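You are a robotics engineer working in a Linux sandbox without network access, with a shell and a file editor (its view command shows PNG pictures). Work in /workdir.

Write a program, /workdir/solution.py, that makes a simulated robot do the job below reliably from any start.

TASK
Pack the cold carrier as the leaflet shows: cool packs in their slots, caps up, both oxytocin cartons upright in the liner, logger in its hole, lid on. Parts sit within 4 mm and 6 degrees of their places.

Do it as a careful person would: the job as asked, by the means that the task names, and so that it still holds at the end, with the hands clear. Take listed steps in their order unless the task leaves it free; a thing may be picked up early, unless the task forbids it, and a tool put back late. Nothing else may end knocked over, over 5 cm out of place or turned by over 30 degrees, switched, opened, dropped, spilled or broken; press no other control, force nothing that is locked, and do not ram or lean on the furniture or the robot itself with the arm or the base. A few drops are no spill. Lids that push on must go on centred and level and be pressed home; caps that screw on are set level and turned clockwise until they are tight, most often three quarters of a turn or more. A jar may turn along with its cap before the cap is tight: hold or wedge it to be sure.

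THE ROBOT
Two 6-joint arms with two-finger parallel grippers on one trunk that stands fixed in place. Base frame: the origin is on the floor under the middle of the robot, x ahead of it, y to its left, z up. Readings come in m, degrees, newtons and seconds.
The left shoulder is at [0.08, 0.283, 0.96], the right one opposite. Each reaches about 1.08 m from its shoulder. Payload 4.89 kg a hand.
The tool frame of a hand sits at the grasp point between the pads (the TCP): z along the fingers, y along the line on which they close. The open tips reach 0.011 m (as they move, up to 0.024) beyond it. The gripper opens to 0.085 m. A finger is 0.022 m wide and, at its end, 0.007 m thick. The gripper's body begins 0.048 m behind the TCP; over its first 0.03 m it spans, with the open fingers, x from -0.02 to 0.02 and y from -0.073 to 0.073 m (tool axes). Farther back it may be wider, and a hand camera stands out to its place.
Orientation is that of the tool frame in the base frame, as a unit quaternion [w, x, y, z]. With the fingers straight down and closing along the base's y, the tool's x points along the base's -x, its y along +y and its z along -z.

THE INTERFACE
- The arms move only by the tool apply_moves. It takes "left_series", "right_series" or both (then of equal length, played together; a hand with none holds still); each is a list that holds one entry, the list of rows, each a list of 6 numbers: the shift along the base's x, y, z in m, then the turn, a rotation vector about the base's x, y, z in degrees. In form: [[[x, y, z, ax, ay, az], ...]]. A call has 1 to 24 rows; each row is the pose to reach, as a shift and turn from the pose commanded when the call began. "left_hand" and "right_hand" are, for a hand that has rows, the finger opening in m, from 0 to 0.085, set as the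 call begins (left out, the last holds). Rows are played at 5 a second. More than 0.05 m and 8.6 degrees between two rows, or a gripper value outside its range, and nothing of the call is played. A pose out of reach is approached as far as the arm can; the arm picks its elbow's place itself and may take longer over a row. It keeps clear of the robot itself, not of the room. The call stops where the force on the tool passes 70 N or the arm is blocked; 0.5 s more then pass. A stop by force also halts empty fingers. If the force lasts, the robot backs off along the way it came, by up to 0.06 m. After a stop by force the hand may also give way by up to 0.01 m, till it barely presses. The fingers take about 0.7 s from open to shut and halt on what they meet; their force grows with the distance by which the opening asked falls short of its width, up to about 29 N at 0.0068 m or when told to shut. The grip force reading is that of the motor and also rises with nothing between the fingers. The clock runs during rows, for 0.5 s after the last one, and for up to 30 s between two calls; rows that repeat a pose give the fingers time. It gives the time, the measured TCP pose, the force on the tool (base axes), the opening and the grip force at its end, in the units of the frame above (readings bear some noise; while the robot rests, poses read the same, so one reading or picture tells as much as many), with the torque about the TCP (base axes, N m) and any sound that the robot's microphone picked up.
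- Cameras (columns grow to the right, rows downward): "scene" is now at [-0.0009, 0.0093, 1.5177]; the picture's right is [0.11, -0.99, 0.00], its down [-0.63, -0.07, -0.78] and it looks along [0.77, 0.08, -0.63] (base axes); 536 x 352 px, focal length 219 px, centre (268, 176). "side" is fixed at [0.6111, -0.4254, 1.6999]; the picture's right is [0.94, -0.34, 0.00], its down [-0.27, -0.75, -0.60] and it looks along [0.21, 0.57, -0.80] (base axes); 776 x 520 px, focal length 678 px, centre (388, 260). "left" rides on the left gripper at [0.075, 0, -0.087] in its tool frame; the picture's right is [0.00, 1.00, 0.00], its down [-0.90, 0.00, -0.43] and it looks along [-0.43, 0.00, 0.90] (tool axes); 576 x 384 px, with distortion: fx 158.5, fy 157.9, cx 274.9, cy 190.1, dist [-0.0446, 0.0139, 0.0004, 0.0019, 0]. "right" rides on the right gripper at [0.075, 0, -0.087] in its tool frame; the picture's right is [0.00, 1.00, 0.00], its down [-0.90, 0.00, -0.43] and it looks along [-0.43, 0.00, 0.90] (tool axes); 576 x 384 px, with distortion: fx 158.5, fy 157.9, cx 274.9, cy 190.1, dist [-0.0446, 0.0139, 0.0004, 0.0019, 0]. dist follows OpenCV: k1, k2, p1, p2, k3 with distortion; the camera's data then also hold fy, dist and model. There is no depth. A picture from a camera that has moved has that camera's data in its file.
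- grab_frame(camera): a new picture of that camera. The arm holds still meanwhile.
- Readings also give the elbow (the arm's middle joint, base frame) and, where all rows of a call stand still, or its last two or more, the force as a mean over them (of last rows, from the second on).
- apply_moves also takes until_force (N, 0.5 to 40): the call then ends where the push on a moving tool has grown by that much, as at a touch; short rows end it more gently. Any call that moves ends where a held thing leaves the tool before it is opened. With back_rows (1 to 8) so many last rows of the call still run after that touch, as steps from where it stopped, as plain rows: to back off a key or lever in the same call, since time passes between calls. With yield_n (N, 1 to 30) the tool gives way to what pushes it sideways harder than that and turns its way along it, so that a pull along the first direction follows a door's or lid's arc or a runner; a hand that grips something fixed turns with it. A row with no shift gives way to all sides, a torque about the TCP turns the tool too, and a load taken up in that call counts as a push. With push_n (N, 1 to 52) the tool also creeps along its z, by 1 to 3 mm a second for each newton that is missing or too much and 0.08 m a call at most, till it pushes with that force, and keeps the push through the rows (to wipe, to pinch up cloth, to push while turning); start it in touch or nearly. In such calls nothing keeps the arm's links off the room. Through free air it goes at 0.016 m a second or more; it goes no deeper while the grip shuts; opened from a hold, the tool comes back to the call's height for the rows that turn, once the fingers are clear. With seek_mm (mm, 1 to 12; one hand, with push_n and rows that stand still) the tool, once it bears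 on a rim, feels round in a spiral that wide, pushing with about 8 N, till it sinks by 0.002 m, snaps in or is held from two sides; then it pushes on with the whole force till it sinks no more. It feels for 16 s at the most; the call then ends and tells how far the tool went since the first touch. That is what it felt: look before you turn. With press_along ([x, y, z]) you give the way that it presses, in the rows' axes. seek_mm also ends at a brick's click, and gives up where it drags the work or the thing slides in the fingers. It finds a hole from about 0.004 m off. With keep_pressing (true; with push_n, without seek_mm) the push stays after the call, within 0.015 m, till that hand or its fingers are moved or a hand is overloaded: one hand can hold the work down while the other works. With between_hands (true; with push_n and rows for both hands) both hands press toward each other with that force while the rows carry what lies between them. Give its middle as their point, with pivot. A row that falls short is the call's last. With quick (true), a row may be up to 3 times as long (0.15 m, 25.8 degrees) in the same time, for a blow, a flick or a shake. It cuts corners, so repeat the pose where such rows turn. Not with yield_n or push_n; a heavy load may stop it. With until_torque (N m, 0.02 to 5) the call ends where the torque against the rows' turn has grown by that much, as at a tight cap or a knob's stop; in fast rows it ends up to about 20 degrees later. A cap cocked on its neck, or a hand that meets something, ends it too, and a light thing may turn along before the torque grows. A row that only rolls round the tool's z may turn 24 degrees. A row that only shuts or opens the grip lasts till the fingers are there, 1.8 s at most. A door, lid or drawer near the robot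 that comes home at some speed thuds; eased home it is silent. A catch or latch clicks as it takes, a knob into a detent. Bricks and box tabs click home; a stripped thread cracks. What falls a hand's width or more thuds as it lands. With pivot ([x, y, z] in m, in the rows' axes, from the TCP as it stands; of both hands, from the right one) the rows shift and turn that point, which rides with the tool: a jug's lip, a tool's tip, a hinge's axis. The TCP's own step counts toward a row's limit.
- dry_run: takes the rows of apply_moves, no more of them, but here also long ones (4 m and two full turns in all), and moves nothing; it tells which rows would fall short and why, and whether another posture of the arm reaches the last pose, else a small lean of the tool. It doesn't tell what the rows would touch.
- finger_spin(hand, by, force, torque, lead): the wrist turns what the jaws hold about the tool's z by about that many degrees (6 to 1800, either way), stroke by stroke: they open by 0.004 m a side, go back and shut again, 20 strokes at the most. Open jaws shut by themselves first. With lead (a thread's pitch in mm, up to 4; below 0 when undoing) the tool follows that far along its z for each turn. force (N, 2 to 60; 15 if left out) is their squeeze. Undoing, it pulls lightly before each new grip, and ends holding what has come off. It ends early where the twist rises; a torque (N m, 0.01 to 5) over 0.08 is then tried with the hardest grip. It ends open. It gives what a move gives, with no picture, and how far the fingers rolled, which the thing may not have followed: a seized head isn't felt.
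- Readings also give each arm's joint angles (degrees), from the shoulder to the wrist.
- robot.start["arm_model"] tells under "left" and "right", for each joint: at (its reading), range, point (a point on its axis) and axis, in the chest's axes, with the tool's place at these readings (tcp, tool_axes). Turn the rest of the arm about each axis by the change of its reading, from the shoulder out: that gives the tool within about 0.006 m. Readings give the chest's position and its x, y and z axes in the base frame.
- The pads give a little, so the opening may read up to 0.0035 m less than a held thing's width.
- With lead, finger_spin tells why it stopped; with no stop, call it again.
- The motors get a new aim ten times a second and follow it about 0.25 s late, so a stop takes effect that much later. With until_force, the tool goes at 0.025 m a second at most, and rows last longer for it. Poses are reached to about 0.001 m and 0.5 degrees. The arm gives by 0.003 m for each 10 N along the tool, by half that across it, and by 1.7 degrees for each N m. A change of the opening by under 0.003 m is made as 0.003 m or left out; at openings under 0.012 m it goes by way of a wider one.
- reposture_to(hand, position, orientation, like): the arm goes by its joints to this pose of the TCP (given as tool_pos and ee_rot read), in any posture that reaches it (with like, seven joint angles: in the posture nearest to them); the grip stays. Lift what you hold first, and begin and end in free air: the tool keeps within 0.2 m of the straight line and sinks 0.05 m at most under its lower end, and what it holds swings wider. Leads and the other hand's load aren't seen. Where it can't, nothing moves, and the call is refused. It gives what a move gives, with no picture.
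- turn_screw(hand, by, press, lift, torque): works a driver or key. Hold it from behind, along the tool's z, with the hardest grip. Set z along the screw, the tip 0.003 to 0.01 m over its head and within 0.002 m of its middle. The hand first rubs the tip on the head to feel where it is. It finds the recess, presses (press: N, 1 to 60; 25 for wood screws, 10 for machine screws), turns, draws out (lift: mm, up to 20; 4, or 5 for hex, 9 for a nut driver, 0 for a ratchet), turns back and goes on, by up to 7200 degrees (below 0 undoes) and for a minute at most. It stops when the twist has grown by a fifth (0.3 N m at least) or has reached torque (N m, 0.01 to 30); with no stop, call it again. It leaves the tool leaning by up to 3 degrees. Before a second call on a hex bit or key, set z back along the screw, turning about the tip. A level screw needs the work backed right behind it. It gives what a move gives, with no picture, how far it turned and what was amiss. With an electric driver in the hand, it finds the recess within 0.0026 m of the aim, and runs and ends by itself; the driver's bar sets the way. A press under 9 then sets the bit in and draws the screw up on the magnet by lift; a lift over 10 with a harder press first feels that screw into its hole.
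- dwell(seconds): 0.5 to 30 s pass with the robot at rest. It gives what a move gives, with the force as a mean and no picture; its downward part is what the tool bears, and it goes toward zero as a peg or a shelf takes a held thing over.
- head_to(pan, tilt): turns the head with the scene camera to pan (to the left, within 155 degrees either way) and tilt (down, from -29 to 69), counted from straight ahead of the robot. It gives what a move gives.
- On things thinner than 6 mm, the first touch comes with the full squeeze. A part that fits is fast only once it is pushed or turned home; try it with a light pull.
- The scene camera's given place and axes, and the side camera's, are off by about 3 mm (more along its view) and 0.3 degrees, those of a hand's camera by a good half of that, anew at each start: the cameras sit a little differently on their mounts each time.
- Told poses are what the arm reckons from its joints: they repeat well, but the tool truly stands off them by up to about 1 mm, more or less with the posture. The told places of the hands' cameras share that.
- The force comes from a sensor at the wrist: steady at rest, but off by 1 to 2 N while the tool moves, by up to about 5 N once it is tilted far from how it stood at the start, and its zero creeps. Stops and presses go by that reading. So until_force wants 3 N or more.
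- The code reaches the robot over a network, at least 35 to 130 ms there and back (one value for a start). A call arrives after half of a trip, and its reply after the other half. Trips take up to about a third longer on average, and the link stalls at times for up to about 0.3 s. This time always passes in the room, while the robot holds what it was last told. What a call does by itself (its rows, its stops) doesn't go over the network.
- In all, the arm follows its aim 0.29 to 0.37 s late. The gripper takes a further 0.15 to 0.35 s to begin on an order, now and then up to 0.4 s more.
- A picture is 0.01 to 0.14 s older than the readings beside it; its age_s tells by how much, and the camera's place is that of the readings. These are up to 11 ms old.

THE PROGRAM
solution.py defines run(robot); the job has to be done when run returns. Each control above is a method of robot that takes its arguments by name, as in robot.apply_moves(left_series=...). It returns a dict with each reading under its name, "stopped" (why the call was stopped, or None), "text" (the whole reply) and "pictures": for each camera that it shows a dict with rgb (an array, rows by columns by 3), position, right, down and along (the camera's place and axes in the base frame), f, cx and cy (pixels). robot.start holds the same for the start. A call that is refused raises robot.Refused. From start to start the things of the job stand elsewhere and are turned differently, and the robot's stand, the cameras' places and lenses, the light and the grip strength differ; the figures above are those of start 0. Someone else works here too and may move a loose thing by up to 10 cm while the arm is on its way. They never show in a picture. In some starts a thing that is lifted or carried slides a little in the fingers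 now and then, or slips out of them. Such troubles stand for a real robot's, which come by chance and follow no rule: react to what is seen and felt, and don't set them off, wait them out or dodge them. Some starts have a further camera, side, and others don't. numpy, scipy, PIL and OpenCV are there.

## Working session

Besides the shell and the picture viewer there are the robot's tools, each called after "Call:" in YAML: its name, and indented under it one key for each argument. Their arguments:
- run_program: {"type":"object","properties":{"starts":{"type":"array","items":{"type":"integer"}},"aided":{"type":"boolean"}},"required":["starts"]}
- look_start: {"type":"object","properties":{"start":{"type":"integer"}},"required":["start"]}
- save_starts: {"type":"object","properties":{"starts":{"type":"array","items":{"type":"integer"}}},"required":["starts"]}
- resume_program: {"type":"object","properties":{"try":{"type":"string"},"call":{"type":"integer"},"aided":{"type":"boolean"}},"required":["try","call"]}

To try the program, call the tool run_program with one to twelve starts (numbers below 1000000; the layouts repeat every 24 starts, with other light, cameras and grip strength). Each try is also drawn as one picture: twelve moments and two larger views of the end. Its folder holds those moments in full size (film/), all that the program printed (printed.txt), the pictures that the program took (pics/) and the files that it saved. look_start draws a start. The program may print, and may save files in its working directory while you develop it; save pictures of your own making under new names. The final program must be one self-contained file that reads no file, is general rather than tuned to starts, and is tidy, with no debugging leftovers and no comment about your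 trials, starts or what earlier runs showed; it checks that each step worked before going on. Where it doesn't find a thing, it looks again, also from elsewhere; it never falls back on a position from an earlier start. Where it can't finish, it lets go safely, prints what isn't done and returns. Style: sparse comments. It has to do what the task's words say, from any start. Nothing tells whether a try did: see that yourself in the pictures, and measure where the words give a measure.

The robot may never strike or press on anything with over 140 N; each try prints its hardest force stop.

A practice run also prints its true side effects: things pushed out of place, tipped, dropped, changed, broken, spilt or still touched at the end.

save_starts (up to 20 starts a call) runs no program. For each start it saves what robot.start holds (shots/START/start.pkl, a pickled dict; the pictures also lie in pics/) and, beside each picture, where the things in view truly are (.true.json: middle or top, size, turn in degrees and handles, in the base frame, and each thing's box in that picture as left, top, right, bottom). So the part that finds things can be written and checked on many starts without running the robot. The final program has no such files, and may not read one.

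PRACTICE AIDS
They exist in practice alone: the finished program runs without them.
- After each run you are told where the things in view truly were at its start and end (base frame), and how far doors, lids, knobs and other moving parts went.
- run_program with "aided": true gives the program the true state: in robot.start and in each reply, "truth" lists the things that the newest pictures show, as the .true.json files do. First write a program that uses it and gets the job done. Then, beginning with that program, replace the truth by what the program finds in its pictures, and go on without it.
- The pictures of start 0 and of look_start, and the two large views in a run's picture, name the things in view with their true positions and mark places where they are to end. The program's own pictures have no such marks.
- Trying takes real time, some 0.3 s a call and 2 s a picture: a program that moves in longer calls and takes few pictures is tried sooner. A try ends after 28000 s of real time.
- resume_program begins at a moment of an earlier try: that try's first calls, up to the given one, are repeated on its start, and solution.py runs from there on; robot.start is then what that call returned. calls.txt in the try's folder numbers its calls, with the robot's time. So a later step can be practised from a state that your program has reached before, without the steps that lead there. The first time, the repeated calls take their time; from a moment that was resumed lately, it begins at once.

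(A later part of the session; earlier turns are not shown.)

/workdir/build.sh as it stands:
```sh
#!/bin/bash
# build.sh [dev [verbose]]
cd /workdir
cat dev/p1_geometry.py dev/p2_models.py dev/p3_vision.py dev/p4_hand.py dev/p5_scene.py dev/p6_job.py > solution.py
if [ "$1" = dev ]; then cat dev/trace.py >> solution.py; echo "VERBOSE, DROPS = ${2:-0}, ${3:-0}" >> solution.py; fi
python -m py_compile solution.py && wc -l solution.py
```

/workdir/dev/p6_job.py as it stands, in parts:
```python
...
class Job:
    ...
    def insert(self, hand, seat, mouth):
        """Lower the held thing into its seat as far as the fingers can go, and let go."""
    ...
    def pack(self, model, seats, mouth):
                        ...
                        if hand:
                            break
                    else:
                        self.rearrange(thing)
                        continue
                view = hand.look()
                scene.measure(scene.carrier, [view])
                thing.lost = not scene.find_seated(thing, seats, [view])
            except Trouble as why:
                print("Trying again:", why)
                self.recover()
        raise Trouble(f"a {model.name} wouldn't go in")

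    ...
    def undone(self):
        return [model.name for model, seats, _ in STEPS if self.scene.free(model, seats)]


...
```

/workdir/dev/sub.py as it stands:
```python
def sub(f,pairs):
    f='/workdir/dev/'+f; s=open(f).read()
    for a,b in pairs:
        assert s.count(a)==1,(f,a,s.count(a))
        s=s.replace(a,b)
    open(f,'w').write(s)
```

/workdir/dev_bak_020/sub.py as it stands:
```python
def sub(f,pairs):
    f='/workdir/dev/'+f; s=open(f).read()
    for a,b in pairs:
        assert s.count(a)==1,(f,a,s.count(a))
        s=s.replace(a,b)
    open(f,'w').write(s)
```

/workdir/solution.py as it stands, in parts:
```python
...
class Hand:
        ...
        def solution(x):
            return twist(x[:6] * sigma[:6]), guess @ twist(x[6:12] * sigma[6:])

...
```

```bash
cd /workdir && cp -r dev dev_bak_021 && python - <<'E'
import re,glob
for n,f in enumerate(sorted(glob.glob('dev/p[1-6]_*.py'))):
    s=open(f).read().strip('\n')+'\n'
    if n: s='\n\n'+s
    open(f,'w').write(s)
E
./build.sh && awk 'length>120{print FILENAME": "FNR": "length}' solution.py; python - <<'E'
import ast,re,collections
src=open('/workdir/solution.py').read()
t=ast.parse(src)
names=collections.Counter(re.findall(r'[A-Za-z_][A-Za-z_0-9]*',src))
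for n in ast.walk(t):
    if isinstance(n,(ast.FunctionDef,ast.ClassDef)) and names[n.name]<2: print('unused def',n.name)
    if isinstance(n,ast.Attribute) and isinstance(n.ctx,ast.Store) and names[n.attr]<2: print('unused attr',n.attr)
    if isinstance(n,ast.Name) and isinstance(n.ctx,ast.Store) and names[n.id]<2: print('unused name',n.id)
for f in ast.walk(t):
    if isinstance(f,ast.FunctionDef):
        loads={n.id for n in ast.walk(f) if isinstance(n,ast.Name) and isinstance(n.ctx,ast.Load)}
        stores={n.id for n in ast.walk(f) if isinstance(n,ast.Name) and isinstance(n.ctx,ast.Store)}|{a.arg for a in f.args.args}
        u=stores-loads-{'_','self'}
        if u: print(f.name,u)
E
python -m pyflakes solution.py 2>&1 | head; python -m pycodestyle --max-line-length=120 solution.py 2>&1 | head; grep -n "#" solution.py | cut -c1-150; cat dev/trace.py | head -80
```

```text
1658 solution.py
unused def run
python3.13: No module named pyflakes
python3.13: No module named pycodestyle
22:# ---------------------------------------------------------------- poses
205:# ---------------------------------------------------------------- the things
296:# In the leaflet's order: the kind, its seats in the carrier, and the height of the seats' mouths.
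304:# ---------------------------------------------------------------- seeing
641:# For things that look much the same end for end: what votes for a pose (-1 to 1), and the height they turn about.
645:# ---------------------------------------------------------------- the hands
851:# ---------------------------------------------------------------- the scene
1109:# ---------------------------------------------------------------- choosing a grip
1189:# ---------------------------------------------------------------- the job
1202:    # -- looking
1349:    # -- picking up
1459:    # -- putting down
1552:    # -- the steps


# ================= development tracing =================
import sys, pickle, time, traceback
np.set_printoptions(precision=1, suppress=True, linewidth=200)
_NAMES = {'cold carrier': CARRIER, 'cool pack': PACK, 'liner cup': LINER, 'purple oxytocin carton': CARTON, 'temperature logger': LOGGER, 'carrier lid': LID}
_S = dict(truth=[], t=0, job=None, looks=[], call=0, last={})
_out = open('trace.txt', 'w')
def _p(*a): print('%5.0f #%d' % (_S['t'], _S['call']), *a, file=_out, flush=True)
def _true(model, pose):
    c = place(pose, model.middle)
    ts = [t for t in _S['truth'] if _NAMES.get(t['name']) is model]
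    if not ts: return ''
    t = min(ts, key=lambda t: np.linalg.norm(np.array(t['centre']) - c))
    sym = model.symmetry or 1
    return 'err %s yaw %.1f tilt %.1f/%s' % ((c - t['centre']) * 1e3, (heading(pose[:3, 0]) - t['yaw'] + sym / 2) % sym - sym / 2, angle(pose[:3, 2], Z), t['tilt'])
def _f(f): return 'fill %.2f sup %.2f n %d%s' % (f.fill, f.support, f.edges, '' if f.good else ' BAD')
class _Robot:
    def __init__(s, r): s.r = r; s.start = r.start; s.Refused = r.Refused
    def __getattr__(s, name):
        def call(**k):
            r = getattr(s.r, name)(**k); _S['call'] += 1
            if r.get('truth'):
                _S['truth'] = r['truth']
                for t in r['truth']:
                    if 'pack' not in t['name'] and 'carton' not in t['name']:
                        o = _S['last'].get(t['name'])
                        if o is not None and np.linalg.norm(np.array(o) - t['centre']) > 0.003 and not any(h.held and _NAMES.get(t['name']) is h.held.model for h in _S['job'].hands): _S.get('rel', -9) + 3 < _S['call'] and _p('   TRUE MOVE', t['name'], o, t['centre'], t['tilt'])
                        _S['last'][t['name']] = t['centre']
            _S['t'] = r.get('t', _S['t'])
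            if name == 'grab_frame': _S['pic'] = r['pictures'][k['camera']]
            if name == 'apply_moves':
                h = 'left' if 'left_series' in k else 'right'
                heard = r['text'][r['text'].find('heard'):][:40].split('\n')[0] if 'heard' in r['text'] else ''
                if r['stopped'] or heard: _p('   STOP', h, (r['stopped'] or '')[:150], 'F', r[h + '_wrist_force'], 'w', r[h + '_grip_width'], 'z', r[h + '_tool_pos'][2], heard)
            return r
        return call
_fits = []
_Fi = Fit.__init__
def _fi(s, *a, **k): _Fi(s, *a, **k); _fits.append(s)
Fit.__init__ = _fi
def _wrap(cls, name, post):
    f = getattr(cls, name)
    def g(*a, **k):
        _fits.clear(); t0 = time.time()
        r = f(*a, **k)
        post(r, time.time() - t0, *a); return r
    setattr(cls, name, g)
def _look(r, dt, h):
    sc = _S['job'].scene
    _S['looks'].append(dict(call=_S['call'], pic=_S['pic'], hand=h.name, tool=h.pose, width=h.width, told=r.told, mount=h.mount, truth=_S['truth'], bench=sc.bench, held=sc.things.index(h.held) if h.held else None, grip=h.grip,
                            things=[(t.model.name, t.pose, t.seat, t.stand, t.lost) for t in sc.things]))
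_wrap(Hand, 'look', _look)
_wrap(Hand, 'calibrate', lambda r, dt, h, *a: _p('calib', h.name, h.mount[:3, 3] * 1e3, np.round(np.degrees(rotvec(h.mount)), 2).tolist(), None if r is None else ('%.4f' % r[2, 3], _true(CARRIER, r))))
_wrap(Scene, 'collect', lambda r, dt, sc, m, *a: _p('collect', m.name, r, '%.1fs' % dt, [_true(m, t.pose) for t in sc.all(m)], ['%.2f/%.2f' % (f.fill, f.support) for f in sorted(_fits, key=lambda f: -f.score)[:a[0] + 3]]))
def _meas(r, dt, sc, t, v, *a):
    if t is sc.carrier and r and _fits[-1].doubt > 0.0005 and any(h.held for h in _S['job'].hands) and _S.get('verbose'): _p('  carrier not corrected, doubt %.2f' % (_fits[-1].doubt * 1e3))
    f = _fits[-1]; d = np.linalg.norm(t.middle - v[0].eye)
    if not r or f.score < 0.65 or d < 0.2 and _S.get('verbose'): _p('  measure', t.model.name, 'd %.2f' % d, _f(f), _true(t.model, f.pose))
_wrap(Scene, 'measure', _meas)
_wrap(Scene, 'regain', lambda r, dt, sc, t, *a: _p('  regain', t.model.name, r, '%.1fs' % dt, np.round(t.middle, 3).tolist(), _true(t.model, t.pose), ['%.2f/%.2f' % (f.fill, f.support) for f in sorted(_fits, key=lambda f: -f.score)[:4]]))
_wrap(Job, 'fetch', lambda r, dt, j, t, *a: _p('fetched', t.model.name, r and (r.hand.name, '%.0fs' % dt, 'cost %.1f w %.1f/%.0f tilt %.0f' % (r.cost, r.hand.width * 1e3, r.opening * 1e3, np.degrees(np.arcsin(-r.grip.tool[2, 0]))), r.grip.tool[:3, 3] * 1e3)))
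_mh = Job.measure_held
def _held(j, h, v):
    g = h.grip; t0 = h.taken; _fits.clear(); _mh(j, h, v)
    d = inv(h.pose) @ max(_fits[1:], key=lambda f: f.fill * f.evidence).pose
    if _S.get('verbose') or not close(h.grip, g, 1.5, 1) or _fits[-1].score < 0.6:
        _p('  held', 'NOTE slid' if h.taken is not t0 else '', _f(_fits[0]), 'sur %.0f ev %.0f/%.0f' % (_fits[0].surprise, _fits[0].evidence, max(f.evidence for f in _fits[1:])), 'loose', (d - g)[:3, 3] * 1e3, np.degrees(rotvec(d @ inv(g))), 'took', (h.grip - g)[:3, 3] * 1e3, len(_fits), _true(h.held.model, h.held.pose))
Job.measure_held = _held
_wrap(Scene, 'find_seated', lambda r, dt, sc, t, s, v: _p('seated', t.model.name, r, '%.1fs' % dt, (inv(sc.carrier.pose) @ t.pose)[:3, 3] * 1e3, _fits and _f(max(_fits, key=lambda f: f.evidence * f.score)), _true(t.model, t.pose)))
_wrap(Job, 'set_down', lambda r, dt, j, h, p: _p('NOTE set down', np.round(p[:3, 3], 3).tolist(), 'tilt %.0f' % angle(p[:3, 2], Z)))
_rec = Job.recover
def _recover(j):
    e = sys.exc_info()[1]
    if e: _p('TROUBLE', e)
    _rec(j)
Job.recover = _recover
_rel = Job.release
def _release(j, h):
    _S['rel'] = _S['call']; _p('release', h.held.model.name, (inv(j.scene.carrier.pose) @ h.pose @ h.grip)[:3, 3] * 1e3); _rel(j, h)
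```

```bash
cd /workdir && ls runs | tail -40 | tr '\n' ' '; echo; grep -n -E "STOP|TROUBLE|fetched carton|INJECT|inject" runs/020_start31/trace.txt | cut -c1-260 | head -30; tail -5 runs/020_start31/printed.txt; cat start0/pics/000_scene.json | head -30
```

```text
015_start23 015_start3 015_start4 016_start10 016_start22 016_start25 016_start26 016_start29 016_start30 017_start10 017_start22 017_start25 017_start26 018_start22 018_start27 018_start29 018_start30 019_start27 019_start29 019_start31 019_start32 019_start33 020_start31 020_start33 020_start34 020_start35 020_start36 020_start37 021_start38 021_start39 021_start40 021_start41 021_start42 021_start43 021_start44 021_start45 021_start46 021_start47 021_start48 021_start49 
10:   90 #41    STOP left stopped in row 5 (left hand): the held thing left the tool; the commanded pose is now the measured one F [0.0, -0.5, 0.6] w 0.0552 z 1.023 
11:   91 #42 TROUBLE the cool pack has left the fingers
48:  240 #125 NOTE INJECT topple liner 0.009025026543208917
50:  252 #129 TROUBLE injected
56:  301 #151    STOP right stopped in row 7 (right hand): the held thing left the tool; the commanded pose is now the measured one F [0.1, 0.4, -1.8] w 0.0573 z 1.0294 
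57:  302 #152 TROUBLE the liner has left the fingers
69:  375 #186 fetched carton ('right', '12s', 'cost 3.0 w 55.2/75 tilt 5', array([-0. , -0.9, 99.9]))
70:  375 #186 NOTE INJECT topple carton 0.015
71:  377 #187    STOP right stopped in row 5 (right hand): the held thing left the tool; the commanded pose is now the measured one F [0.4, 0.1, -0.2] w 0.0461 z 1.0986 heard: thud
72:  378 #188 TROUBLE the carton has left the fingers
Trying again: the cool pack has left the fingers
Trying again: injected
Trying again: the liner has left the fingers
Trying again: the carton has left the fingers
Not done (the carton wasn't found); still to pack: carton, logger, lid
{"position": [-0.0009, 0.0093, 1.5177], "right": [0.1086, -0.9941, 0.0], "down": [-0.627, -0.0685, -0.776], "along": [0.7714, 0.0842, -0.6307], "f": 218.9, "cx": 268.0, "cy": 176.0, "age_s": 0.034}
```

View /workdir/runs/020_start31/film.png

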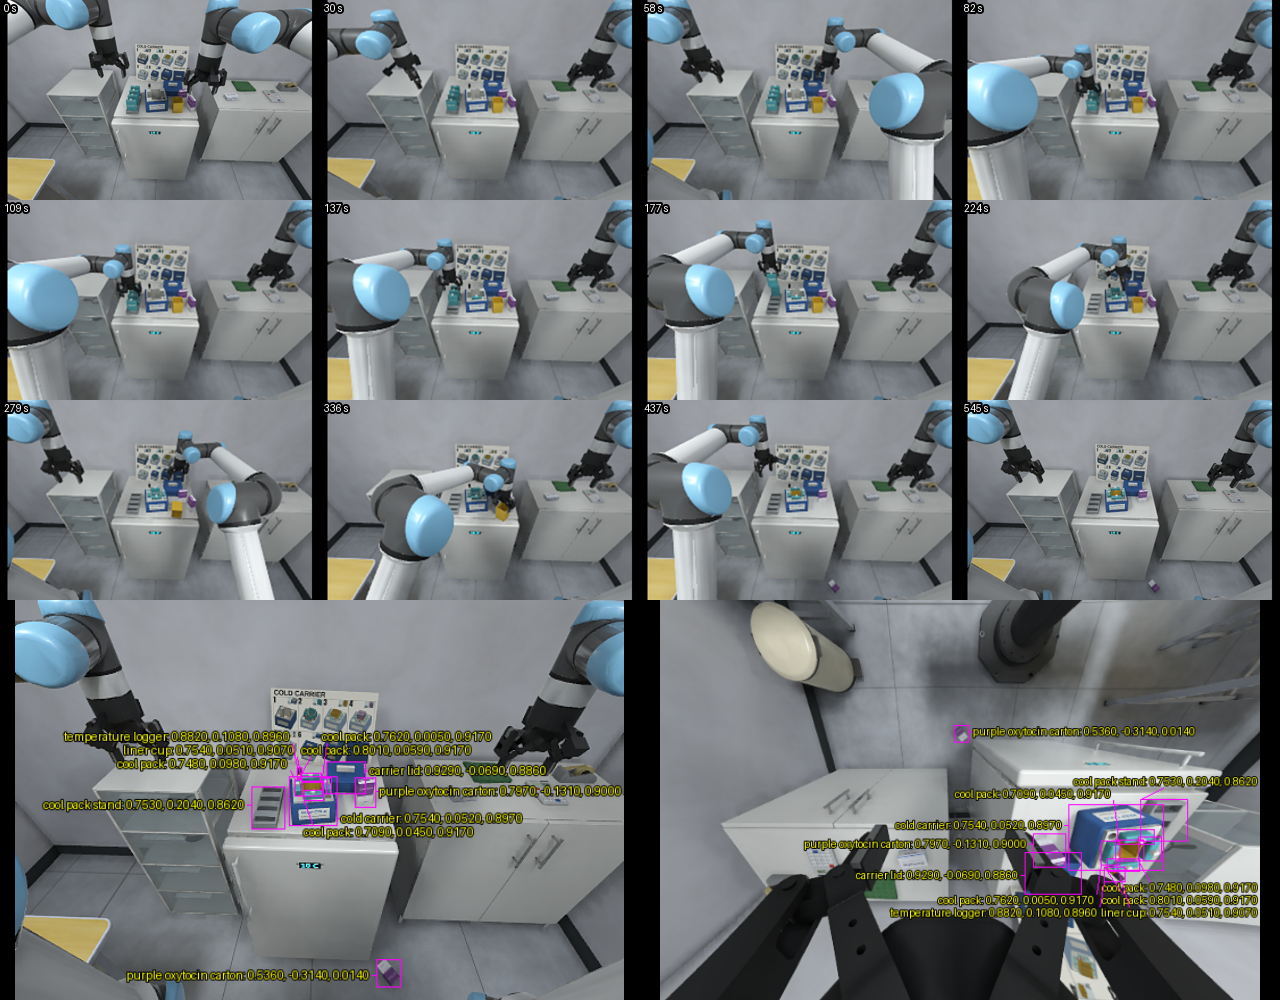

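```bash
cd /workdir && python - <<'E'
import sys; sys.path.insert(0,'/workdir/dev')
from sub import sub
sub('p6_job.py',[("""    except Trouble as why:
        print(f"Not done ({why}); still to pack:", ", ".join(job.undone()))
    with contextlib.suppress(Trouble):""","""    except Exception as why:
        print(f"Not done ({why}); still to pack:", ", ".join(job.undone()))
    with contextlib.suppress(Trouble, robot.Refused):""")])
E
./build.sh && tail -18 solution.py && grep -n -E "open\(|truth|pickle" solution.py
```

```text
1658 solution.py

    def undone(self):
        return [model.name for model, seats, _ in STEPS if self.scene.free(model, seats)]


def run(robot):
    job = Job(robot)
    try:
        job.survey()
        for model, seats, mouth in STEPS:
            for _ in seats:
                job.pack(model, seats, mouth)
    except Exception as why:
        print(f"Not done ({why}); still to pack:", ", ".join(job.undone()))
    with contextlib.suppress(Trouble, robot.Refused):
        job.recover()
        for hand in job.hands:
            job.park(hand)
```

Call:
run_program:
  starts: [50,51,52,53,54,55,56,57,58,59,60,61]
  aided: false

```text
start 50: the program ran to its end; ended at 397 s after 195 calls; force stops 0; side effects: none; picture: runs/022_start50/film.png
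truly, at the start (base frame, m): cold carrier middle [0.748, 0.095, 0.897], turned -74.0 degrees; cool pack middle [0.688, 0.245, 0.907], turned -84.0 degrees; cool pack middle [0.74, 0.25, 0.907], turned -84.0 degrees; cool pack middle [0.791, 0.256, 0.907], turned -84.0 degrees; cool pack middle [0.843, 0.261, 0.907], turned -84.0 degrees; liner cup middle [0.716, -0.06, 0.893], turned -101.0 degrees; purple oxytocin carton middle [0.781, -0.167, 0.9], turned 16.0 degrees; purple oxytocin carton middle [0.804, -0.091, 0.9], turned -101.0 degrees; temperature logger middle [0.938, 0.118, 0.896], turned -110.0 degrees; carrier lid middle [0.936, -0.008, 0.886], turned -96.0 degrees; cool pack stand middle [0.766, 0.253, 0.862], turned -84.0 degrees
truly, at the end (base frame, m): cold carrier middle [0.748, 0.095, 0.897], turned -74.0 degrees; cool pack middle [0.793, 0.107, 0.917], turned -74.0 degrees; cool pack middle [0.703, 0.082, 0.917], turned -75.0 degrees; cool pack middle [0.761, 0.049, 0.917], turned -164.0 degrees; cool pack middle [0.735, 0.14, 0.917], turned -165.0 degrees; liner cup middle [0.748, 0.095, 0.907], turned -74.0 degrees; purple oxytocin carton middle [0.734, 0.09, 0.918], turned -74.0 degrees; purple oxytocin carton middle [0.762, 0.1, 0.918], turned -74.0 degrees; temperature logger middle [0.715, 0.036, 0.926], turned -140.0 degrees; carrier lid middle [0.748, 0.095, 0.972], turned -74.0 degrees; cool pack stand middle [0.766, 0.253, 0.862], turned -84.0 degrees

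start 51: the program ran to its end; ended at 424 s after 210 calls; force stops 0; side effects: none; picture: runs/022_start51/film.png
truly, at the start (base frame, m): cold carrier middle [0.76, 0.054, 0.897], turned -98.0 degrees; cool pack middle [0.801, 0.239, 0.907], turned -81.0 degrees; cool pack middle [0.852, 0.247, 0.907], turned -81.0 degrees; cool pack middle [0.904, 0.255, 0.907], turned -81.0 degrees; cool pack middle [0.955, 0.263, 0.907], turned -81.0 degrees; liner cup middle [0.725, -0.089, 0.893], turned -85.0 degrees; purple oxytocin carton middle [0.729, -0.189, 0.9], turned -10.0 degrees; purple oxytocin carton middle [0.809, -0.148, 0.9], turned -76.0 degrees; temperature logger middle [0.887, 0.152, 0.896], turned -90.0 degrees; carrier lid middle [0.937, -0.049, 0.886], turned -91.0 degrees
truly, at the end (base frame, m): cold carrier middle [0.76, 0.054, 0.897], turned -98.0 degrees; cool pack middle [0.713, 0.061, 0.917], turned -99.0 degrees; cool pack middle [0.754, 0.007, 0.917], turned 172.0 degrees; cool pack middle [0.807, 0.049, 0.917], turned -98.0 degrees; cool pack middle [0.767, 0.101, 0.917], turned -9.0 degrees; liner cup middle [0.76, 0.054, 0.907], turned -8.0 degrees; purple oxytocin carton middle [0.746, 0.056, 0.918], turned -99.0 degrees; purple oxytocin carton middle [0.776, 0.052, 0.918], turned -98.0 degrees; temperature logger middle [0.705, 0.013, 0.926], turned -71.0 degrees; carrier lid middle [0.76, 0.054, 0.972], turned -98.0 degrees

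start 52: the program ran to its end; ended at 383 s after 195 calls; force stops 0; side effects: none; picture: runs/022_start52/film.png
truly, at the start (base frame, m): cold carrier middle [0.74, 0.05, 0.897], turned -87.0 degrees; cool pack middle [0.723, 0.256, 0.907], turned -106.0 degrees; cool pack middle [0.773, 0.241, 0.907], turned -106.0 degrees; cool pack middle [0.823, 0.227, 0.907], turned -106.0 degrees; cool pack middle [0.873, 0.212, 0.907], turned -106.0 degrees; liner cup middle [0.73, -0.091, 0.893], turned -80.0 degrees; purple oxytocin carton middle [0.763, -0.171, 0.9], turned -15.0 degrees; purple oxytocin carton middle [0.803, -0.104, 0.9], turned -89.0 degrees; temperature logger middle [0.974, 0.13, 0.896], turned -119.0 degrees; carrier lid middle [0.915, -0.028, 0.886], turned -94.0 degrees
truly, at the end (base frame, m): cold carrier middle [0.74, 0.049, 0.897], turned -87.0 degrees; cool pack middle [0.692, 0.048, 0.917], turned -87.0 degrees; cool pack middle [0.742, 0.002, 0.917], turned -177.0 degrees; cool pack middle [0.738, 0.096, 0.917], turned -178.0 degrees; cool pack middle [0.787, 0.051, 0.917], turned -87.0 degrees; liner cup middle [0.74, 0.049, 0.907], turned 3.0 degrees; purple oxytocin carton middle [0.725, 0.048, 0.918], turned -87.0 degrees; purple oxytocin carton middle [0.753, 0.048, 0.918], turned -87.0 degrees; temperature logger middle [0.694, -0.002, 0.926], turned -74.0 degrees; carrier lid middle [0.74, 0.048, 0.972], turned -87.0 degrees

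start 53: the program ran to its end; ended at 405 s after 197 calls; force stops 0; side effects: none; picture: runs/022_start53/film.png
truly, at the start (base frame, m): cold carrier middle [0.74, 0.062, 0.897], turned -82.0 degrees; cool pack middle [0.694, 0.22, 0.907], turned -86.0 degrees; cool pack middle [0.746, 0.223, 0.907], turned -86.0 degrees; cool pack middle [0.798, 0.226, 0.907], turned -86.0 degrees; cool pack middle [0.85, 0.23, 0.907], turned -86.0 degrees; liner cup middle [0.709, -0.092, 0.893], turned -73.0 degrees; purple oxytocin carton middle [0.776, -0.171, 0.9], turned 18.0 degrees; purple oxytocin carton middle [0.794, -0.071, 0.9], turned -88.0 degrees; temperature logger middle [0.919, 0.232, 0.896], turned -59.0 degrees; carrier lid middle [0.921, -0.084, 0.886], turned -87.0 degrees; cool pack stand middle [0.772, 0.225, 0.862], turned -86.0 degrees
truly, at the end (base frame, m): cold carrier middle [0.74, 0.062, 0.897], turned -82.0 degrees; cool pack middle [0.787, 0.068, 0.917], turned -83.0 degrees; cool pack middle [0.694, 0.055, 0.917], turned -82.0 degrees; cool pack middle [0.747, 0.015, 0.917], turned -172.0 degrees; cool pack middle [0.732, 0.108, 0.917], turned -171.0 degrees; liner cup middle [0.74, 0.062, 0.907], turned -83.0 degrees; purple oxytocin carton middle [0.725, 0.059, 0.918], turned -82.0 degrees; purple oxytocin carton middle [0.755, 0.065, 0.918], turned -83.0 degrees; temperature logger middle [0.698, 0.007, 0.926], turned -19.0 degrees; carrier lid middle [0.74, 0.061, 0.972], turned -82.0 degrees; cool pack stand middle [0.772, 0.225, 0.862], turned -86.0 degrees

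start 54: the program ran to its end; ended at 427 s after 220 calls; force stops 0; side effects: none; picture: runs/022_start54/film.png
truly, at the start (base frame, m): cold carrier middle [0.752, 0.092, 0.897], turned -82.0 degrees; cool pack middle [0.684, 0.252, 0.907], turned -94.0 degrees; cool pack middle [0.736, 0.249, 0.907], turned -94.0 degrees; cool pack middle [0.788, 0.245, 0.907], turned -94.0 degrees; cool pack middle [0.84, 0.241, 0.907], turned -94.0 degrees; liner cup middle [0.737, -0.051, 0.893], turned -92.0 degrees; purple oxytocin carton middle [0.714, -0.176, 0.9], turned -15.0 degrees; purple oxytocin carton middle [0.805, -0.1, 0.9], turned -90.0 degrees; temperature logger middle [0.911, 0.189, 0.896], turned -72.0 degrees; carrier lid middle [0.914, -0.108, 0.886], turned -87.0 degrees; cool pack stand middle [0.762, 0.247, 0.862], turned -94.0 degrees
truly, at the end (base frame, m): cold carrier middle [0.752, 0.092, 0.897], turned -82.0 degrees; cool pack middle [0.798, 0.099, 0.917], turned -82.0 degrees; cool pack middle [0.705, 0.086, 0.917], turned -83.0 degrees; cool pack middle [0.758, 0.045, 0.917], turned -173.0 degrees; cool pack middle [0.746, 0.138, 0.917], turned -172.0 degrees; liner cup middle [0.753, 0.091, 0.907], turned 98.0 degrees; purple oxytocin carton middle [0.74, 0.09, 0.918], turned -82.0 degrees; purple oxytocin carton middle [0.768, 0.095, 0.918], turned -82.0 degrees; temperature logger middle [0.711, 0.037, 0.926], turned -15.0 degrees; carrier lid middle [0.752, 0.092, 0.972], turned -82.0 degrees; cool pack stand middle [0.762, 0.247, 0.862], turned -94.0 degrees

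start 55: the program ran to its end; ended at 433 s after 223 calls; force stops 0; side effects: none; picture: runs/022_start55/film.png
truly, at the start (base frame, m): cold carrier middle [0.754, 0.052, 0.897], turned -82.0 degrees; cool pack middle [0.675, 0.203, 0.907], turned -90.0 degrees; cool pack middle [0.727, 0.203, 0.907], turned -90.0 degrees; cool pack middle [0.779, 0.204, 0.907], turned -90.0 degrees; cool pack middle [0.831, 0.204, 0.907], turned -90.0 degrees; liner cup middle [0.708, -0.091, 0.893], turned -84.0 degrees; purple oxytocin carton middle [0.713, -0.182, 0.9], turned 19.0 degrees; purple oxytocin carton middle [0.797, -0.131, 0.9], turned -75.0 degrees; temperature logger middle [0.882, 0.108, 0.896], turned -93.0 degrees; carrier lid middle [0.929, -0.069, 0.886], turned -91.0 degrees; cool pack stand middle [0.753, 0.204, 0.862], turned -90.0 degrees
truly, at the end (base frame, m): cold carrier middle [0.754, 0.052, 0.897], turned -82.0 degrees; cool pack middle [0.709, 0.045, 0.917], turned -82.0 degrees; cool pack middle [0.748, 0.098, 0.917], turned -172.0 degrees; cool pack middle [0.8, 0.059, 0.917], turned -82.0 degrees; cool pack middle [0.762, 0.005, 0.917], turned -172.0 degrees; liner cup middle [0.754, 0.052, 0.907], turned -81.0 degrees; purple oxytocin carton middle [0.739, 0.049, 0.918], turned -81.0 degrees; purple oxytocin carton middle [0.768, 0.054, 0.918], turned -82.0 degrees; temperature logger middle [0.712, -0.003, 0.926], turned -41.0 degrees; carrier lid middle [0.755, 0.052, 0.972], turned -82.0 degrees; cool pack stand middle [0.753, 0.204, 0.862], turned -90.0 degrees

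start 56: the program ran to its end; ended at 494 s after 249 calls; force stops 0; side effects: none; picture: runs/022_start56/film.png
truly, at the start (base frame, m): cold carrier middle [0.747, 0.085, 0.897], turned -88.0 degrees; cool pack middle [0.744, 0.235, 0.907], turned -84.0 degrees; cool pack middle [0.796, 0.24, 0.907], turned -84.0 degrees; cool pack middle [0.847, 0.245, 0.907], turned -84.0 degrees; cool pack middle [0.899, 0.25, 0.907], turned -84.0 degrees; liner cup middle [0.732, -0.078, 0.893], turned -75.0 degrees; purple oxytocin carton middle [0.76, -0.17, 0.9], turned 19.0 degrees; purple oxytocin carton middle [0.82, -0.103, 0.9], turned -90.0 degrees; temperature logger middle [0.904, 0.106, 0.896], turned -114.0 degrees; carrier lid middle [0.94, -0.069, 0.886], turned -99.0 degrees; cool pack stand middle [0.821, 0.242, 0.862], turned -84.0 degrees
truly, at the end (base frame, m): cold carrier middle [0.747, 0.085, 0.897], turned -88.0 degrees; cool pack middle [0.793, 0.087, 0.917], turned -87.0 degrees; cool pack middle [0.7, 0.084, 0.917], turned -89.0 degrees; cool pack middle [0.749, 0.039, 0.917], turned -178.0 degrees; cool pack middle [0.746, 0.132, 0.917], turned -178.0 degrees; liner cup middle [0.746, 0.085, 0.907], turned -88.0 degrees; purple oxytocin carton middle [0.732, 0.084, 0.918], turned -87.0 degrees; purple oxytocin carton middle [0.762, 0.085, 0.918], turned -88.0 degrees; temperature logger middle [0.7, 0.035, 0.926], turned -67.0 degrees; carrier lid middle [0.747, 0.085, 0.972], turned -88.0 degrees
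Trying again: the liner has left the fingers
Trying again: the carton has left the fingers

start 57: the program ran to its end; ended at 423 s after 214 calls; force stops 0; side effects: none; picture: runs/022_start57/film.png
truly, at the start (base frame, m): cold carrier middle [0.758, 0.058, 0.897], turned -94.0 degrees; cool pack middle [0.682, 0.196, 0.907], turned -87.0 degrees; cool pack middle [0.734, 0.199, 0.907], turned -87.0 degrees; cool pack middle [0.785, 0.202, 0.907], turned -87.0 degrees; cool pack middle [0.837, 0.205, 0.907], turned -87.0 degrees; liner cup middle [0.71, -0.095, 0.893], turned -76.0 degrees; purple oxytocin carton middle [0.779, -0.19, 0.9], turned -8.0 degrees; purple oxytocin carton middle [0.81, -0.087, 0.9], turned -99.0 degrees; temperature logger middle [0.977, 0.088, 0.896], turned -122.0 degrees; carrier lid middle [0.924, -0.129, 0.886], turned -91.0 degrees; cool pack stand middle [0.76, 0.2, 0.862], turned -87.0 degrees
truly, at the end (base frame, m): cold carrier middle [0.758, 0.058, 0.897], turned -94.0 degrees; cool pack middle [0.711, 0.061, 0.917], turned -93.0 degrees; cool pack middle [0.761, 0.104, 0.917], turned 177.0 degrees; cool pack middle [0.755, 0.011, 0.917], turned 176.0 degrees; cool pack middle [0.805, 0.055, 0.917], turned -94.0 degrees; liner cup middle [0.758, 0.058, 0.907], turned -4.0 degrees; purple oxytocin carton middle [0.744, 0.059, 0.918], turned -95.0 degrees; purple oxytocin carton middle [0.773, 0.056, 0.918], turned -95.0 degrees; temperature logger middle [0.706, 0.013, 0.926], turned -87.0 degrees; carrier lid middle [0.758, 0.057, 0.972], turned -94.0 degrees; cool pack stand middle [0.76, 0.2, 0.862], turned -87.0 degrees

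start 58: the program ran to its end; ended at 548 s after 261 calls; force stops 0; side effects: none; picture: runs/022_start58/film.png
truly, at the start (base frame, m): cold carrier middle [0.759, 0.08, 0.897], turned -87.0 degrees; cool pack middle [0.716, 0.22, 0.907], turned -79.0 degrees; cool pack middle [0.767, 0.23, 0.907], turned -79.0 degrees; cool pack middle [0.818, 0.24, 0.907], turned -79.0 degrees; cool pack middle [0.869, 0.25, 0.907], turned -79.0 degrees; liner cup middle [0.697, -0.076, 0.893], turned -100.0 degrees; purple oxytocin carton middle [0.742, -0.173, 0.9], turned 18.0 degrees; purple oxytocin carton middle [0.782, -0.099, 0.9], turned -73.0 degrees; temperature logger middle [0.929, 0.071, 0.896], turned -107.0 degrees; carrier lid middle [0.922, -0.116, 0.886], turned -88.0 degrees
truly, at the end (base frame, m): cold carrier middle [0.759, 0.08, 0.897], turned -87.0 degrees; cool pack middle [0.712, 0.078, 0.917], turned -87.0 degrees; cool pack middle [0.761, 0.034, 0.917], turned -176.0 degrees; cool pack middle [0.757, 0.127, 0.917], turned -177.0 degrees; cool pack middle [0.806, 0.084, 0.917], turned -87.0 degrees; liner cup middle [0.759, 0.081, 0.907], turned 93.0 degrees; purple oxytocin carton middle [0.744, 0.08, 0.918], turned -87.0 degrees; purple oxytocin carton middle [0.774, 0.08, 0.918], turned -87.0 degrees; temperature logger middle [0.714, 0.03, 0.926], turned -54.0 degrees; carrier lid middle [0.759, 0.08, 0.972], turned -87.0 degrees

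start 59: the program ran to its end; ended at 440 s after 215 calls; force stops 0; side effects: none; picture: runs/022_start59/film.png
truly, at the start (base frame, m): cold carrier middle [0.753, 0.065, 0.897], turned -84.0 degrees; cool pack middle [0.712, 0.205, 0.907], turned -82.0 degrees; cool pack middle [0.763, 0.212, 0.907], turned -82.0 degrees; cool pack middle [0.815, 0.22, 0.907], turned -82.0 degrees; cool pack middle [0.866, 0.227, 0.907], turned -82.0 degrees; liner cup middle [0.701, -0.074, 0.893], turned -110.0 degrees; purple oxytocin carton middle [0.698, -0.17, 0.9], turned 1.0 degrees; purple oxytocin carton middle [0.787, -0.098, 0.9], turned -73.0 degrees; temperature logger middle [0.984, 0.169, 0.896], turned -110.0 degrees; carrier lid middle [0.927, -0.105, 0.886], turned -89.0 degrees; cool pack stand middle [0.789, 0.216, 0.862], turned -82.0 degrees
truly, at the end (base frame, m): cold carrier middle [0.753, 0.065, 0.897], turned -84.0 degrees; cool pack middle [0.707, 0.06, 0.917], turned -84.0 degrees; cool pack middle [0.749, 0.111, 0.917], turned -175.0 degrees; cool pack middle [0.757, 0.018, 0.917], turned -175.0 degrees; cool pack middle [0.8, 0.07, 0.917], turned -85.0 degrees; liner cup middle [0.753, 0.065, 0.907], turned -174.0 degrees; purple oxytocin carton middle [0.738, 0.063, 0.918], turned -84.0 degrees; purple oxytocin carton middle [0.768, 0.065, 0.918], turned -84.0 degrees; temperature logger middle [0.709, 0.012, 0.926], turned -50.0 degrees; carrier lid middle [0.753, 0.064, 0.972], turned -84.0 degrees
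Trying again: the fingers didn't close on the lid

start 60: the program ran to its end; ended at 398 s after 195 calls; force stops 0; side effects: none; picture: runs/022_start60/film.png
truly, at the start (base frame, m): cold carrier middle [0.739, 0.096, 0.897], turned -90.0 degrees; cool pack middle [0.742, 0.258, 0.907], turned -93.0 degrees; cool pack middle [0.793, 0.256, 0.907], turned -93.0 degrees; cool pack middle [0.845, 0.253, 0.907], turned -93.0 degrees; cool pack middle [0.897, 0.25, 0.907], turned -93.0 degrees; liner cup middle [0.701, -0.069, 0.893], turned -101.0 degrees; purple oxytocin carton middle [0.832, -0.194, 0.9], turned 2.0 degrees; purple oxytocin carton middle [0.783, -0.04, 0.9], turned -92.0 degrees; temperature logger middle [0.902, 0.132, 0.896], turned -95.0 degrees; carrier lid middle [0.922, -0.05, 0.886], turned -91.0 degrees
truly, at the end (base frame, m): cold carrier middle [0.739, 0.096, 0.897], turned -90.0 degrees; cool pack middle [0.786, 0.096, 0.917], turned -90.0 degrees; cool pack middle [0.692, 0.096, 0.917], turned -90.0 degrees; cool pack middle [0.739, 0.049, 0.917], turned 179.0 degrees; cool pack middle [0.74, 0.143, 0.917], turned 179.0 degrees; liner cup middle [0.738, 0.095, 0.907], turned -90.0 degrees; purple oxytocin carton middle [0.752, 0.097, 0.918], turned -90.0 degrees; purple oxytocin carton middle [0.723, 0.096, 0.918], turned -91.0 degrees; temperature logger middle [0.69, 0.047, 0.926], turned -52.0 degrees; carrier lid middle [0.739, 0.096, 0.972], turned -90.0 degrees

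start 61: the program ran to its end; ended at 734 s after 355 calls; force stops 0; side effects: none; picture: runs/022_start61/film.png
truly, at the start (base frame, m): cold carrier middle [0.771, 0.048, 0.897], turned -89.0 degrees; cool pack middle [0.722, 0.229, 0.907], turned -82.0 degrees; cool pack middle [0.774, 0.236, 0.907], turned -82.0 degrees; cool pack middle [0.825, 0.244, 0.907], turned -82.0 degrees; cool pack middle [0.877, 0.251, 0.907], turned -82.0 degrees; liner cup middle [0.711, -0.095, 0.893], turned -101.0 degrees; purple oxytocin carton middle [0.835, -0.189, 0.9], turned 6.0 degrees; purple oxytocin carton middle [0.786, -0.095, 0.9], turned -101.0 degrees; temperature logger middle [0.953, 0.093, 0.896], turned -56.0 degrees; carrier lid middle [0.934, -0.031, 0.886], turned -90.0 degrees; cool pack stand middle [0.8, 0.24, 0.862], turned -82.0 degrees
truly, at the end (base frame, m): cold carrier middle [0.771, 0.048, 0.897], turned -88.0 degrees; cool pack middle [0.725, 0.047, 0.917], turned -88.0 degrees; cool pack middle [0.77, 0.096, 0.917], turned -178.0 degrees; cool pack middle [0.818, 0.05, 0.917], turned -88.0 degrees; cool pack middle [0.773, 0.001, 0.917], turned -178.0 degrees; liner cup middle [0.77, 0.048, 0.907], turned -88.0 degrees; purple oxytocin carton middle [0.786, 0.047, 0.918], turned -88.0 degrees; purple oxytocin carton middle [0.755, 0.047, 0.918], turned -88.0 degrees; temperature logger middle [0.723, -0.002, 0.926], turned -92.0 degrees; carrier lid middle [0.771, 0.047, 0.972], turned -88.0 degrees
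truly, parts that move: top drawer tower drawer slides from 0 (shut) to 304 (open) mm: 0 at the start, 0 to 0 on the way, 0 at the end
Trying again: the carton has left the fingers
Trying again: the fingers met something above the carton
Trying again: the fingers didn't close on the carton
Trying again: the carton doesn't go in
```

View /workdir/runs/022_start61/film.png

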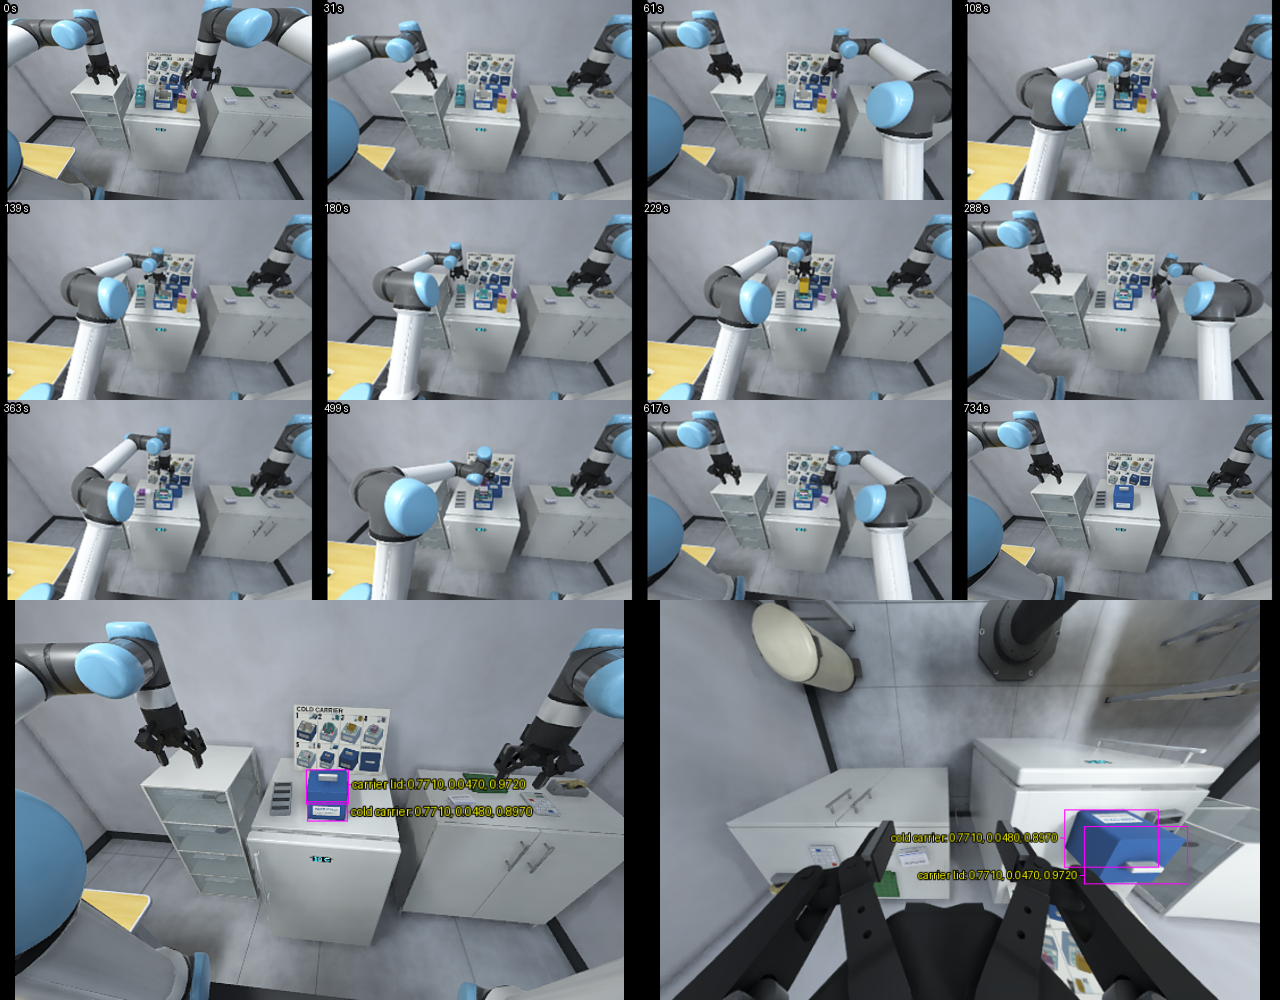

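```bash
cd /workdir && ls runs/022_start61 runs/022_start61/pics | head -30; grep -rl "truly" runs/022_start61 | head; sed -n 135,300p runs/022_start61/calls.txt | cut -c1-170 | head -60
```

```text
runs/022_start61:
calls.txt
film
film.png
pics
printed.txt
solution.py

runs/022_start61/pics:
000_left.json
000_left.png
000_right.json
000_right.png
000_scene.json
000_scene.png
000_side.json
000_side.png
003_scene.json
003_scene.png
005_left.json
005_left.png
008_left.json
008_left.png
010_left.json
010_left.png
013_left.json
013_left.png
015_left.json
015_left.png
021_right.json
135 276.5 s apply_moves
136 278.0 s apply_moves
137 278.1 s grab_frame
138 283.3 s apply_moves
139 283.4 s grab_frame
140 284.8 s apply_moves
141 288.1 s apply_moves
142 288.1 s grab_frame
143 290.7 s apply_moves
144 293.2 s apply_moves
145 294.5 s apply_moves
146 295.6 s dwell
147 298.2 s apply_moves
148 298.3 s grab_frame
149 301.9 s apply_moves
150 301.9 s grab_frame
151 306.4 s apply_moves
152 308.1 s apply_moves
153 308.2 s grab_frame
154 316.8 s apply_moves
155 321.3 s apply_moves
156 321.4 s grab_frame
157 322.8 s apply_moves
158 328.7 s apply_moves
159 328.7 s grab_frame
160 330.9 s apply_moves
161 333.4 s apply_moves
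162 337.9 s apply_moves
163 339.6 s apply_moves
164 339.6 s grab_frame
165 341.7 s apply_moves
166 341.8 s grab_frame
167 343.4 s apply_moves
168 347.9 s apply_moves
169 350.2 s apply_moves
170 351.2 s dwell
171 353.1 s apply_moves
172 354.6 s apply_moves
173 354.7 s grab_frame
174 359.5 s apply_moves
175 362.8 s apply_moves
176 362.9 s grab_frame
177 366.4 s apply_moves
178 366.4 s grab_frame
179 371.0 s apply_moves
180 372.7 s apply_moves
181 372.7 s grab_frame
182 379.6 s apply_moves
183 379.6 s grab_frame
184 381.3 s apply_moves
185 385.7 s apply_moves
186 386.8 s dwell
187 388.9 s apply_moves
188 390.4 s apply_moves
189 393.4 s apply_moves
190 393.5 s grab_frame
191 397.0 s apply_moves
192 397.1 s grab_frame
193 401.7 s apply_moves
194 403.3 s apply_moves
```

```bash
cd /workdir && cat > dev/judge.py <<'E'
"""usage: judge.py < lines 'start cx cy cyaw | packs x y z yaw ...' """
import sys, re, numpy as np
def judge(name, text):
    items=[(m[0].strip(), np.array(eval(m[1])), float(m[2])) for m in re.findall(r'([a-z ]+) middle (\[[^\]]*\]), turned (-?[\d.]+)', text)]
    c=[i for i in items if i[0]=='cold carrier'][0]
    a=np.radians(c[2]); R=np.array([[np.cos(a),np.sin(a)],[-np.sin(a),np.cos(a)]])
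    seats={'cool pack':[(0,47,917,0,180),(0,-47,917,0,180),(47,0,917,90,180),(-47,0,917,90,180)],'liner cup':[(0,0,907,0,90)],'purple oxytocin carton':[(0,15,918,0,180),(0,-15,918,0,180)],'temperature logger':[(48.6,-48.6,926,0,0)],'carrier lid':[(0,0,972,0,180)]}
    worst=[0,0]; n=0
    for nm,p,y in items:
        if nm not in seats: continue
        q=np.r_[R@(p-c[1])[:2]*1e3,p[2]*1e3]
        s=min(seats[nm],key=lambda s:np.linalg.norm(q-s[:3])); seats[nm].remove(s); n+=1
        d=np.linalg.norm(q-s[:3]); t=abs((y-c[2]-s[3]+s[4]/2)%s[4]-s[4]/2) if s[4] else 0
        worst=[max(worst[0],d),max(worst[1],t)]
    print(name,'parts',n,'worst %.1f mm %.0f deg'%tuple(worst),'OK' if n==9 and worst[0]<4 and worst[1]<6 else 'FAIL')
short={'C':'cold carrier','P':'cool pack','L':'liner cup','K':'purple oxytocin carton','G':'temperature logger','D':'carrier lid'}
for line in sys.stdin:
    if not line.strip(): continue
    name,rest=line.split(':')
    txt='; '.join('%s middle [%s], turned %s'%(short[w[0]],', '.join(str(int(v)/1000) for v in w[1:4]),w[4]) for w in (p.split() for p in rest.split(';')))
    judge(name,txt)
E
python dev/judge.py <<'E'
50: C 748 95 897 -74;P 793 107 917 -74;P 703 82 917 -75;P 761 49 917 -164;P 735 140 917 -165;L 748 95 907 -74;K 734 90 918 -74;K 762 100 918 -74;G 715 36 926 0;D 748 95 972 -74
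51: C 760 54 897 -98;P 713 61 917 -99;P 754 7 917 172;P 807 49 917 -98;P 767 101 917 -9;L 760 54 907 -8;K 746 56 918 -99;K 776 52 918 -98;G 705 13 926 0;D 760 54 972 -98
52: C 740 49 897 -87;P 692 48 917 -87;P 742 2 917 -177;P 738 96 917 -178;P 787 51 917 -87;L 740 49 907 3;K 725 48 918 -87;K 753 48 918 -87;G 694 -2 926 0;D 740 48 972 -87
53: C 740 62 897 -82;P 787 68 917 -83;P 694 55 917 -82;P 747 15 917 -172;P 732 108 917 -171;L 740 62 907 -83;K 725 59 918 -82;K 755 65 918 -83;G 698 7 926 0;D 740 61 972 -82
54: C 752 92 897 -82;P 798 99 917 -82;P 705 86 917 -83;P 758 45 917 -173;P 746 138 917 -172;L 753 91 907 98;K 740 90 918 -82;K 768 95 918 -82;G 711 37 926 0;D 752 92 972 -82
55: C 754 52 897 -82;P 709 45 917 -82;P 748 98 917 -172;P 800 59 917 -82;P 762 5 917 -172;L 754 52 907 -81;K 739 49 918 -81;K 768 54 918 -82;G 712 -3 926 0;D 755 52 972 -82
56: C 747 85 897 -88;P 793 87 917 -87;P 700 84 917 -89;P 749 39 917 -178;P 746 132 917 -178;L 746 85 907 -88;K 732 84 918 -87;K 762 85 918 -88;G 700 35 926 0;D 747 85 972 -88
57: C 758 58 897 -94;P 711 61 917 -93;P 761 104 917 177;P 755 11 917 176;P 805 55 917 -94;L 758 58 907 -4;K 744 59 918 -95;K 773 56 918 -95;G 706 13 926 0;D 758 57 972 -94
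58: C 759 80 897 -87;P 712 78 917 -87;P 761 34 917 -176;P 757 127 917 -177;P 806 84 917 -87;L 759 81 907 93;K 744 80 918 -87;K 774 80 918 -87;G 714 30 926 0;D 759 80 972 -87
59: C 753 65 897 -84;P 707 60 917 -84;P 749 111 917 -175;P 757 18 917 -175;P 800 70 917 -85;L 753 65 907 -174;K 738 63 918 -84;K 768 65 918 -84;G 709 12 926 0;D 753 64 972 -84
60: C 739 96 897 -90;P 786 96 917 -90;P 692 96 917 -90;P 739 49 917 179;P 740 143 917 179;L 738 95 907 -90;K 752 97 918 -90;K 723 96 918 -91;G 690 47 926 0;D 739 96 972 -90
61: C 771 48 897 -88;P 725 47 917 -88;P 770 96 917 -178;P 818 50 917 -88;P 773 1 917 -178;L 770 48 907 -88;K 786 47 918 -88;K 755 47 918 -88;G 723 -2 926 0;D 771 47 972 -88
E
cp solution.py final_022.py; ./build.sh dev 1 0
```

```text
50 parts 9 worst 1.2 mm 1 deg OK
51 parts 9 worst 1.6 mm 1 deg OK
52 parts 9 worst 2.7 mm 1 deg OK
53 parts 9 worst 1.6 mm 1 deg OK
54 parts 9 worst 2.9 mm 1 deg OK
55 parts 9 worst 1.6 mm 1 deg OK
56 parts 9 worst 1.0 mm 1 deg OK
57 parts 9 worst 1.0 mm 1 deg OK
58 parts 9 worst 1.5 mm 1 deg OK
59 parts 9 worst 1.6 mm 1 deg OK
60 parts 9 worst 2.2 mm 1 deg OK
61 parts 9 worst 1.5 mm 0 deg OK
1793 solution.py
```

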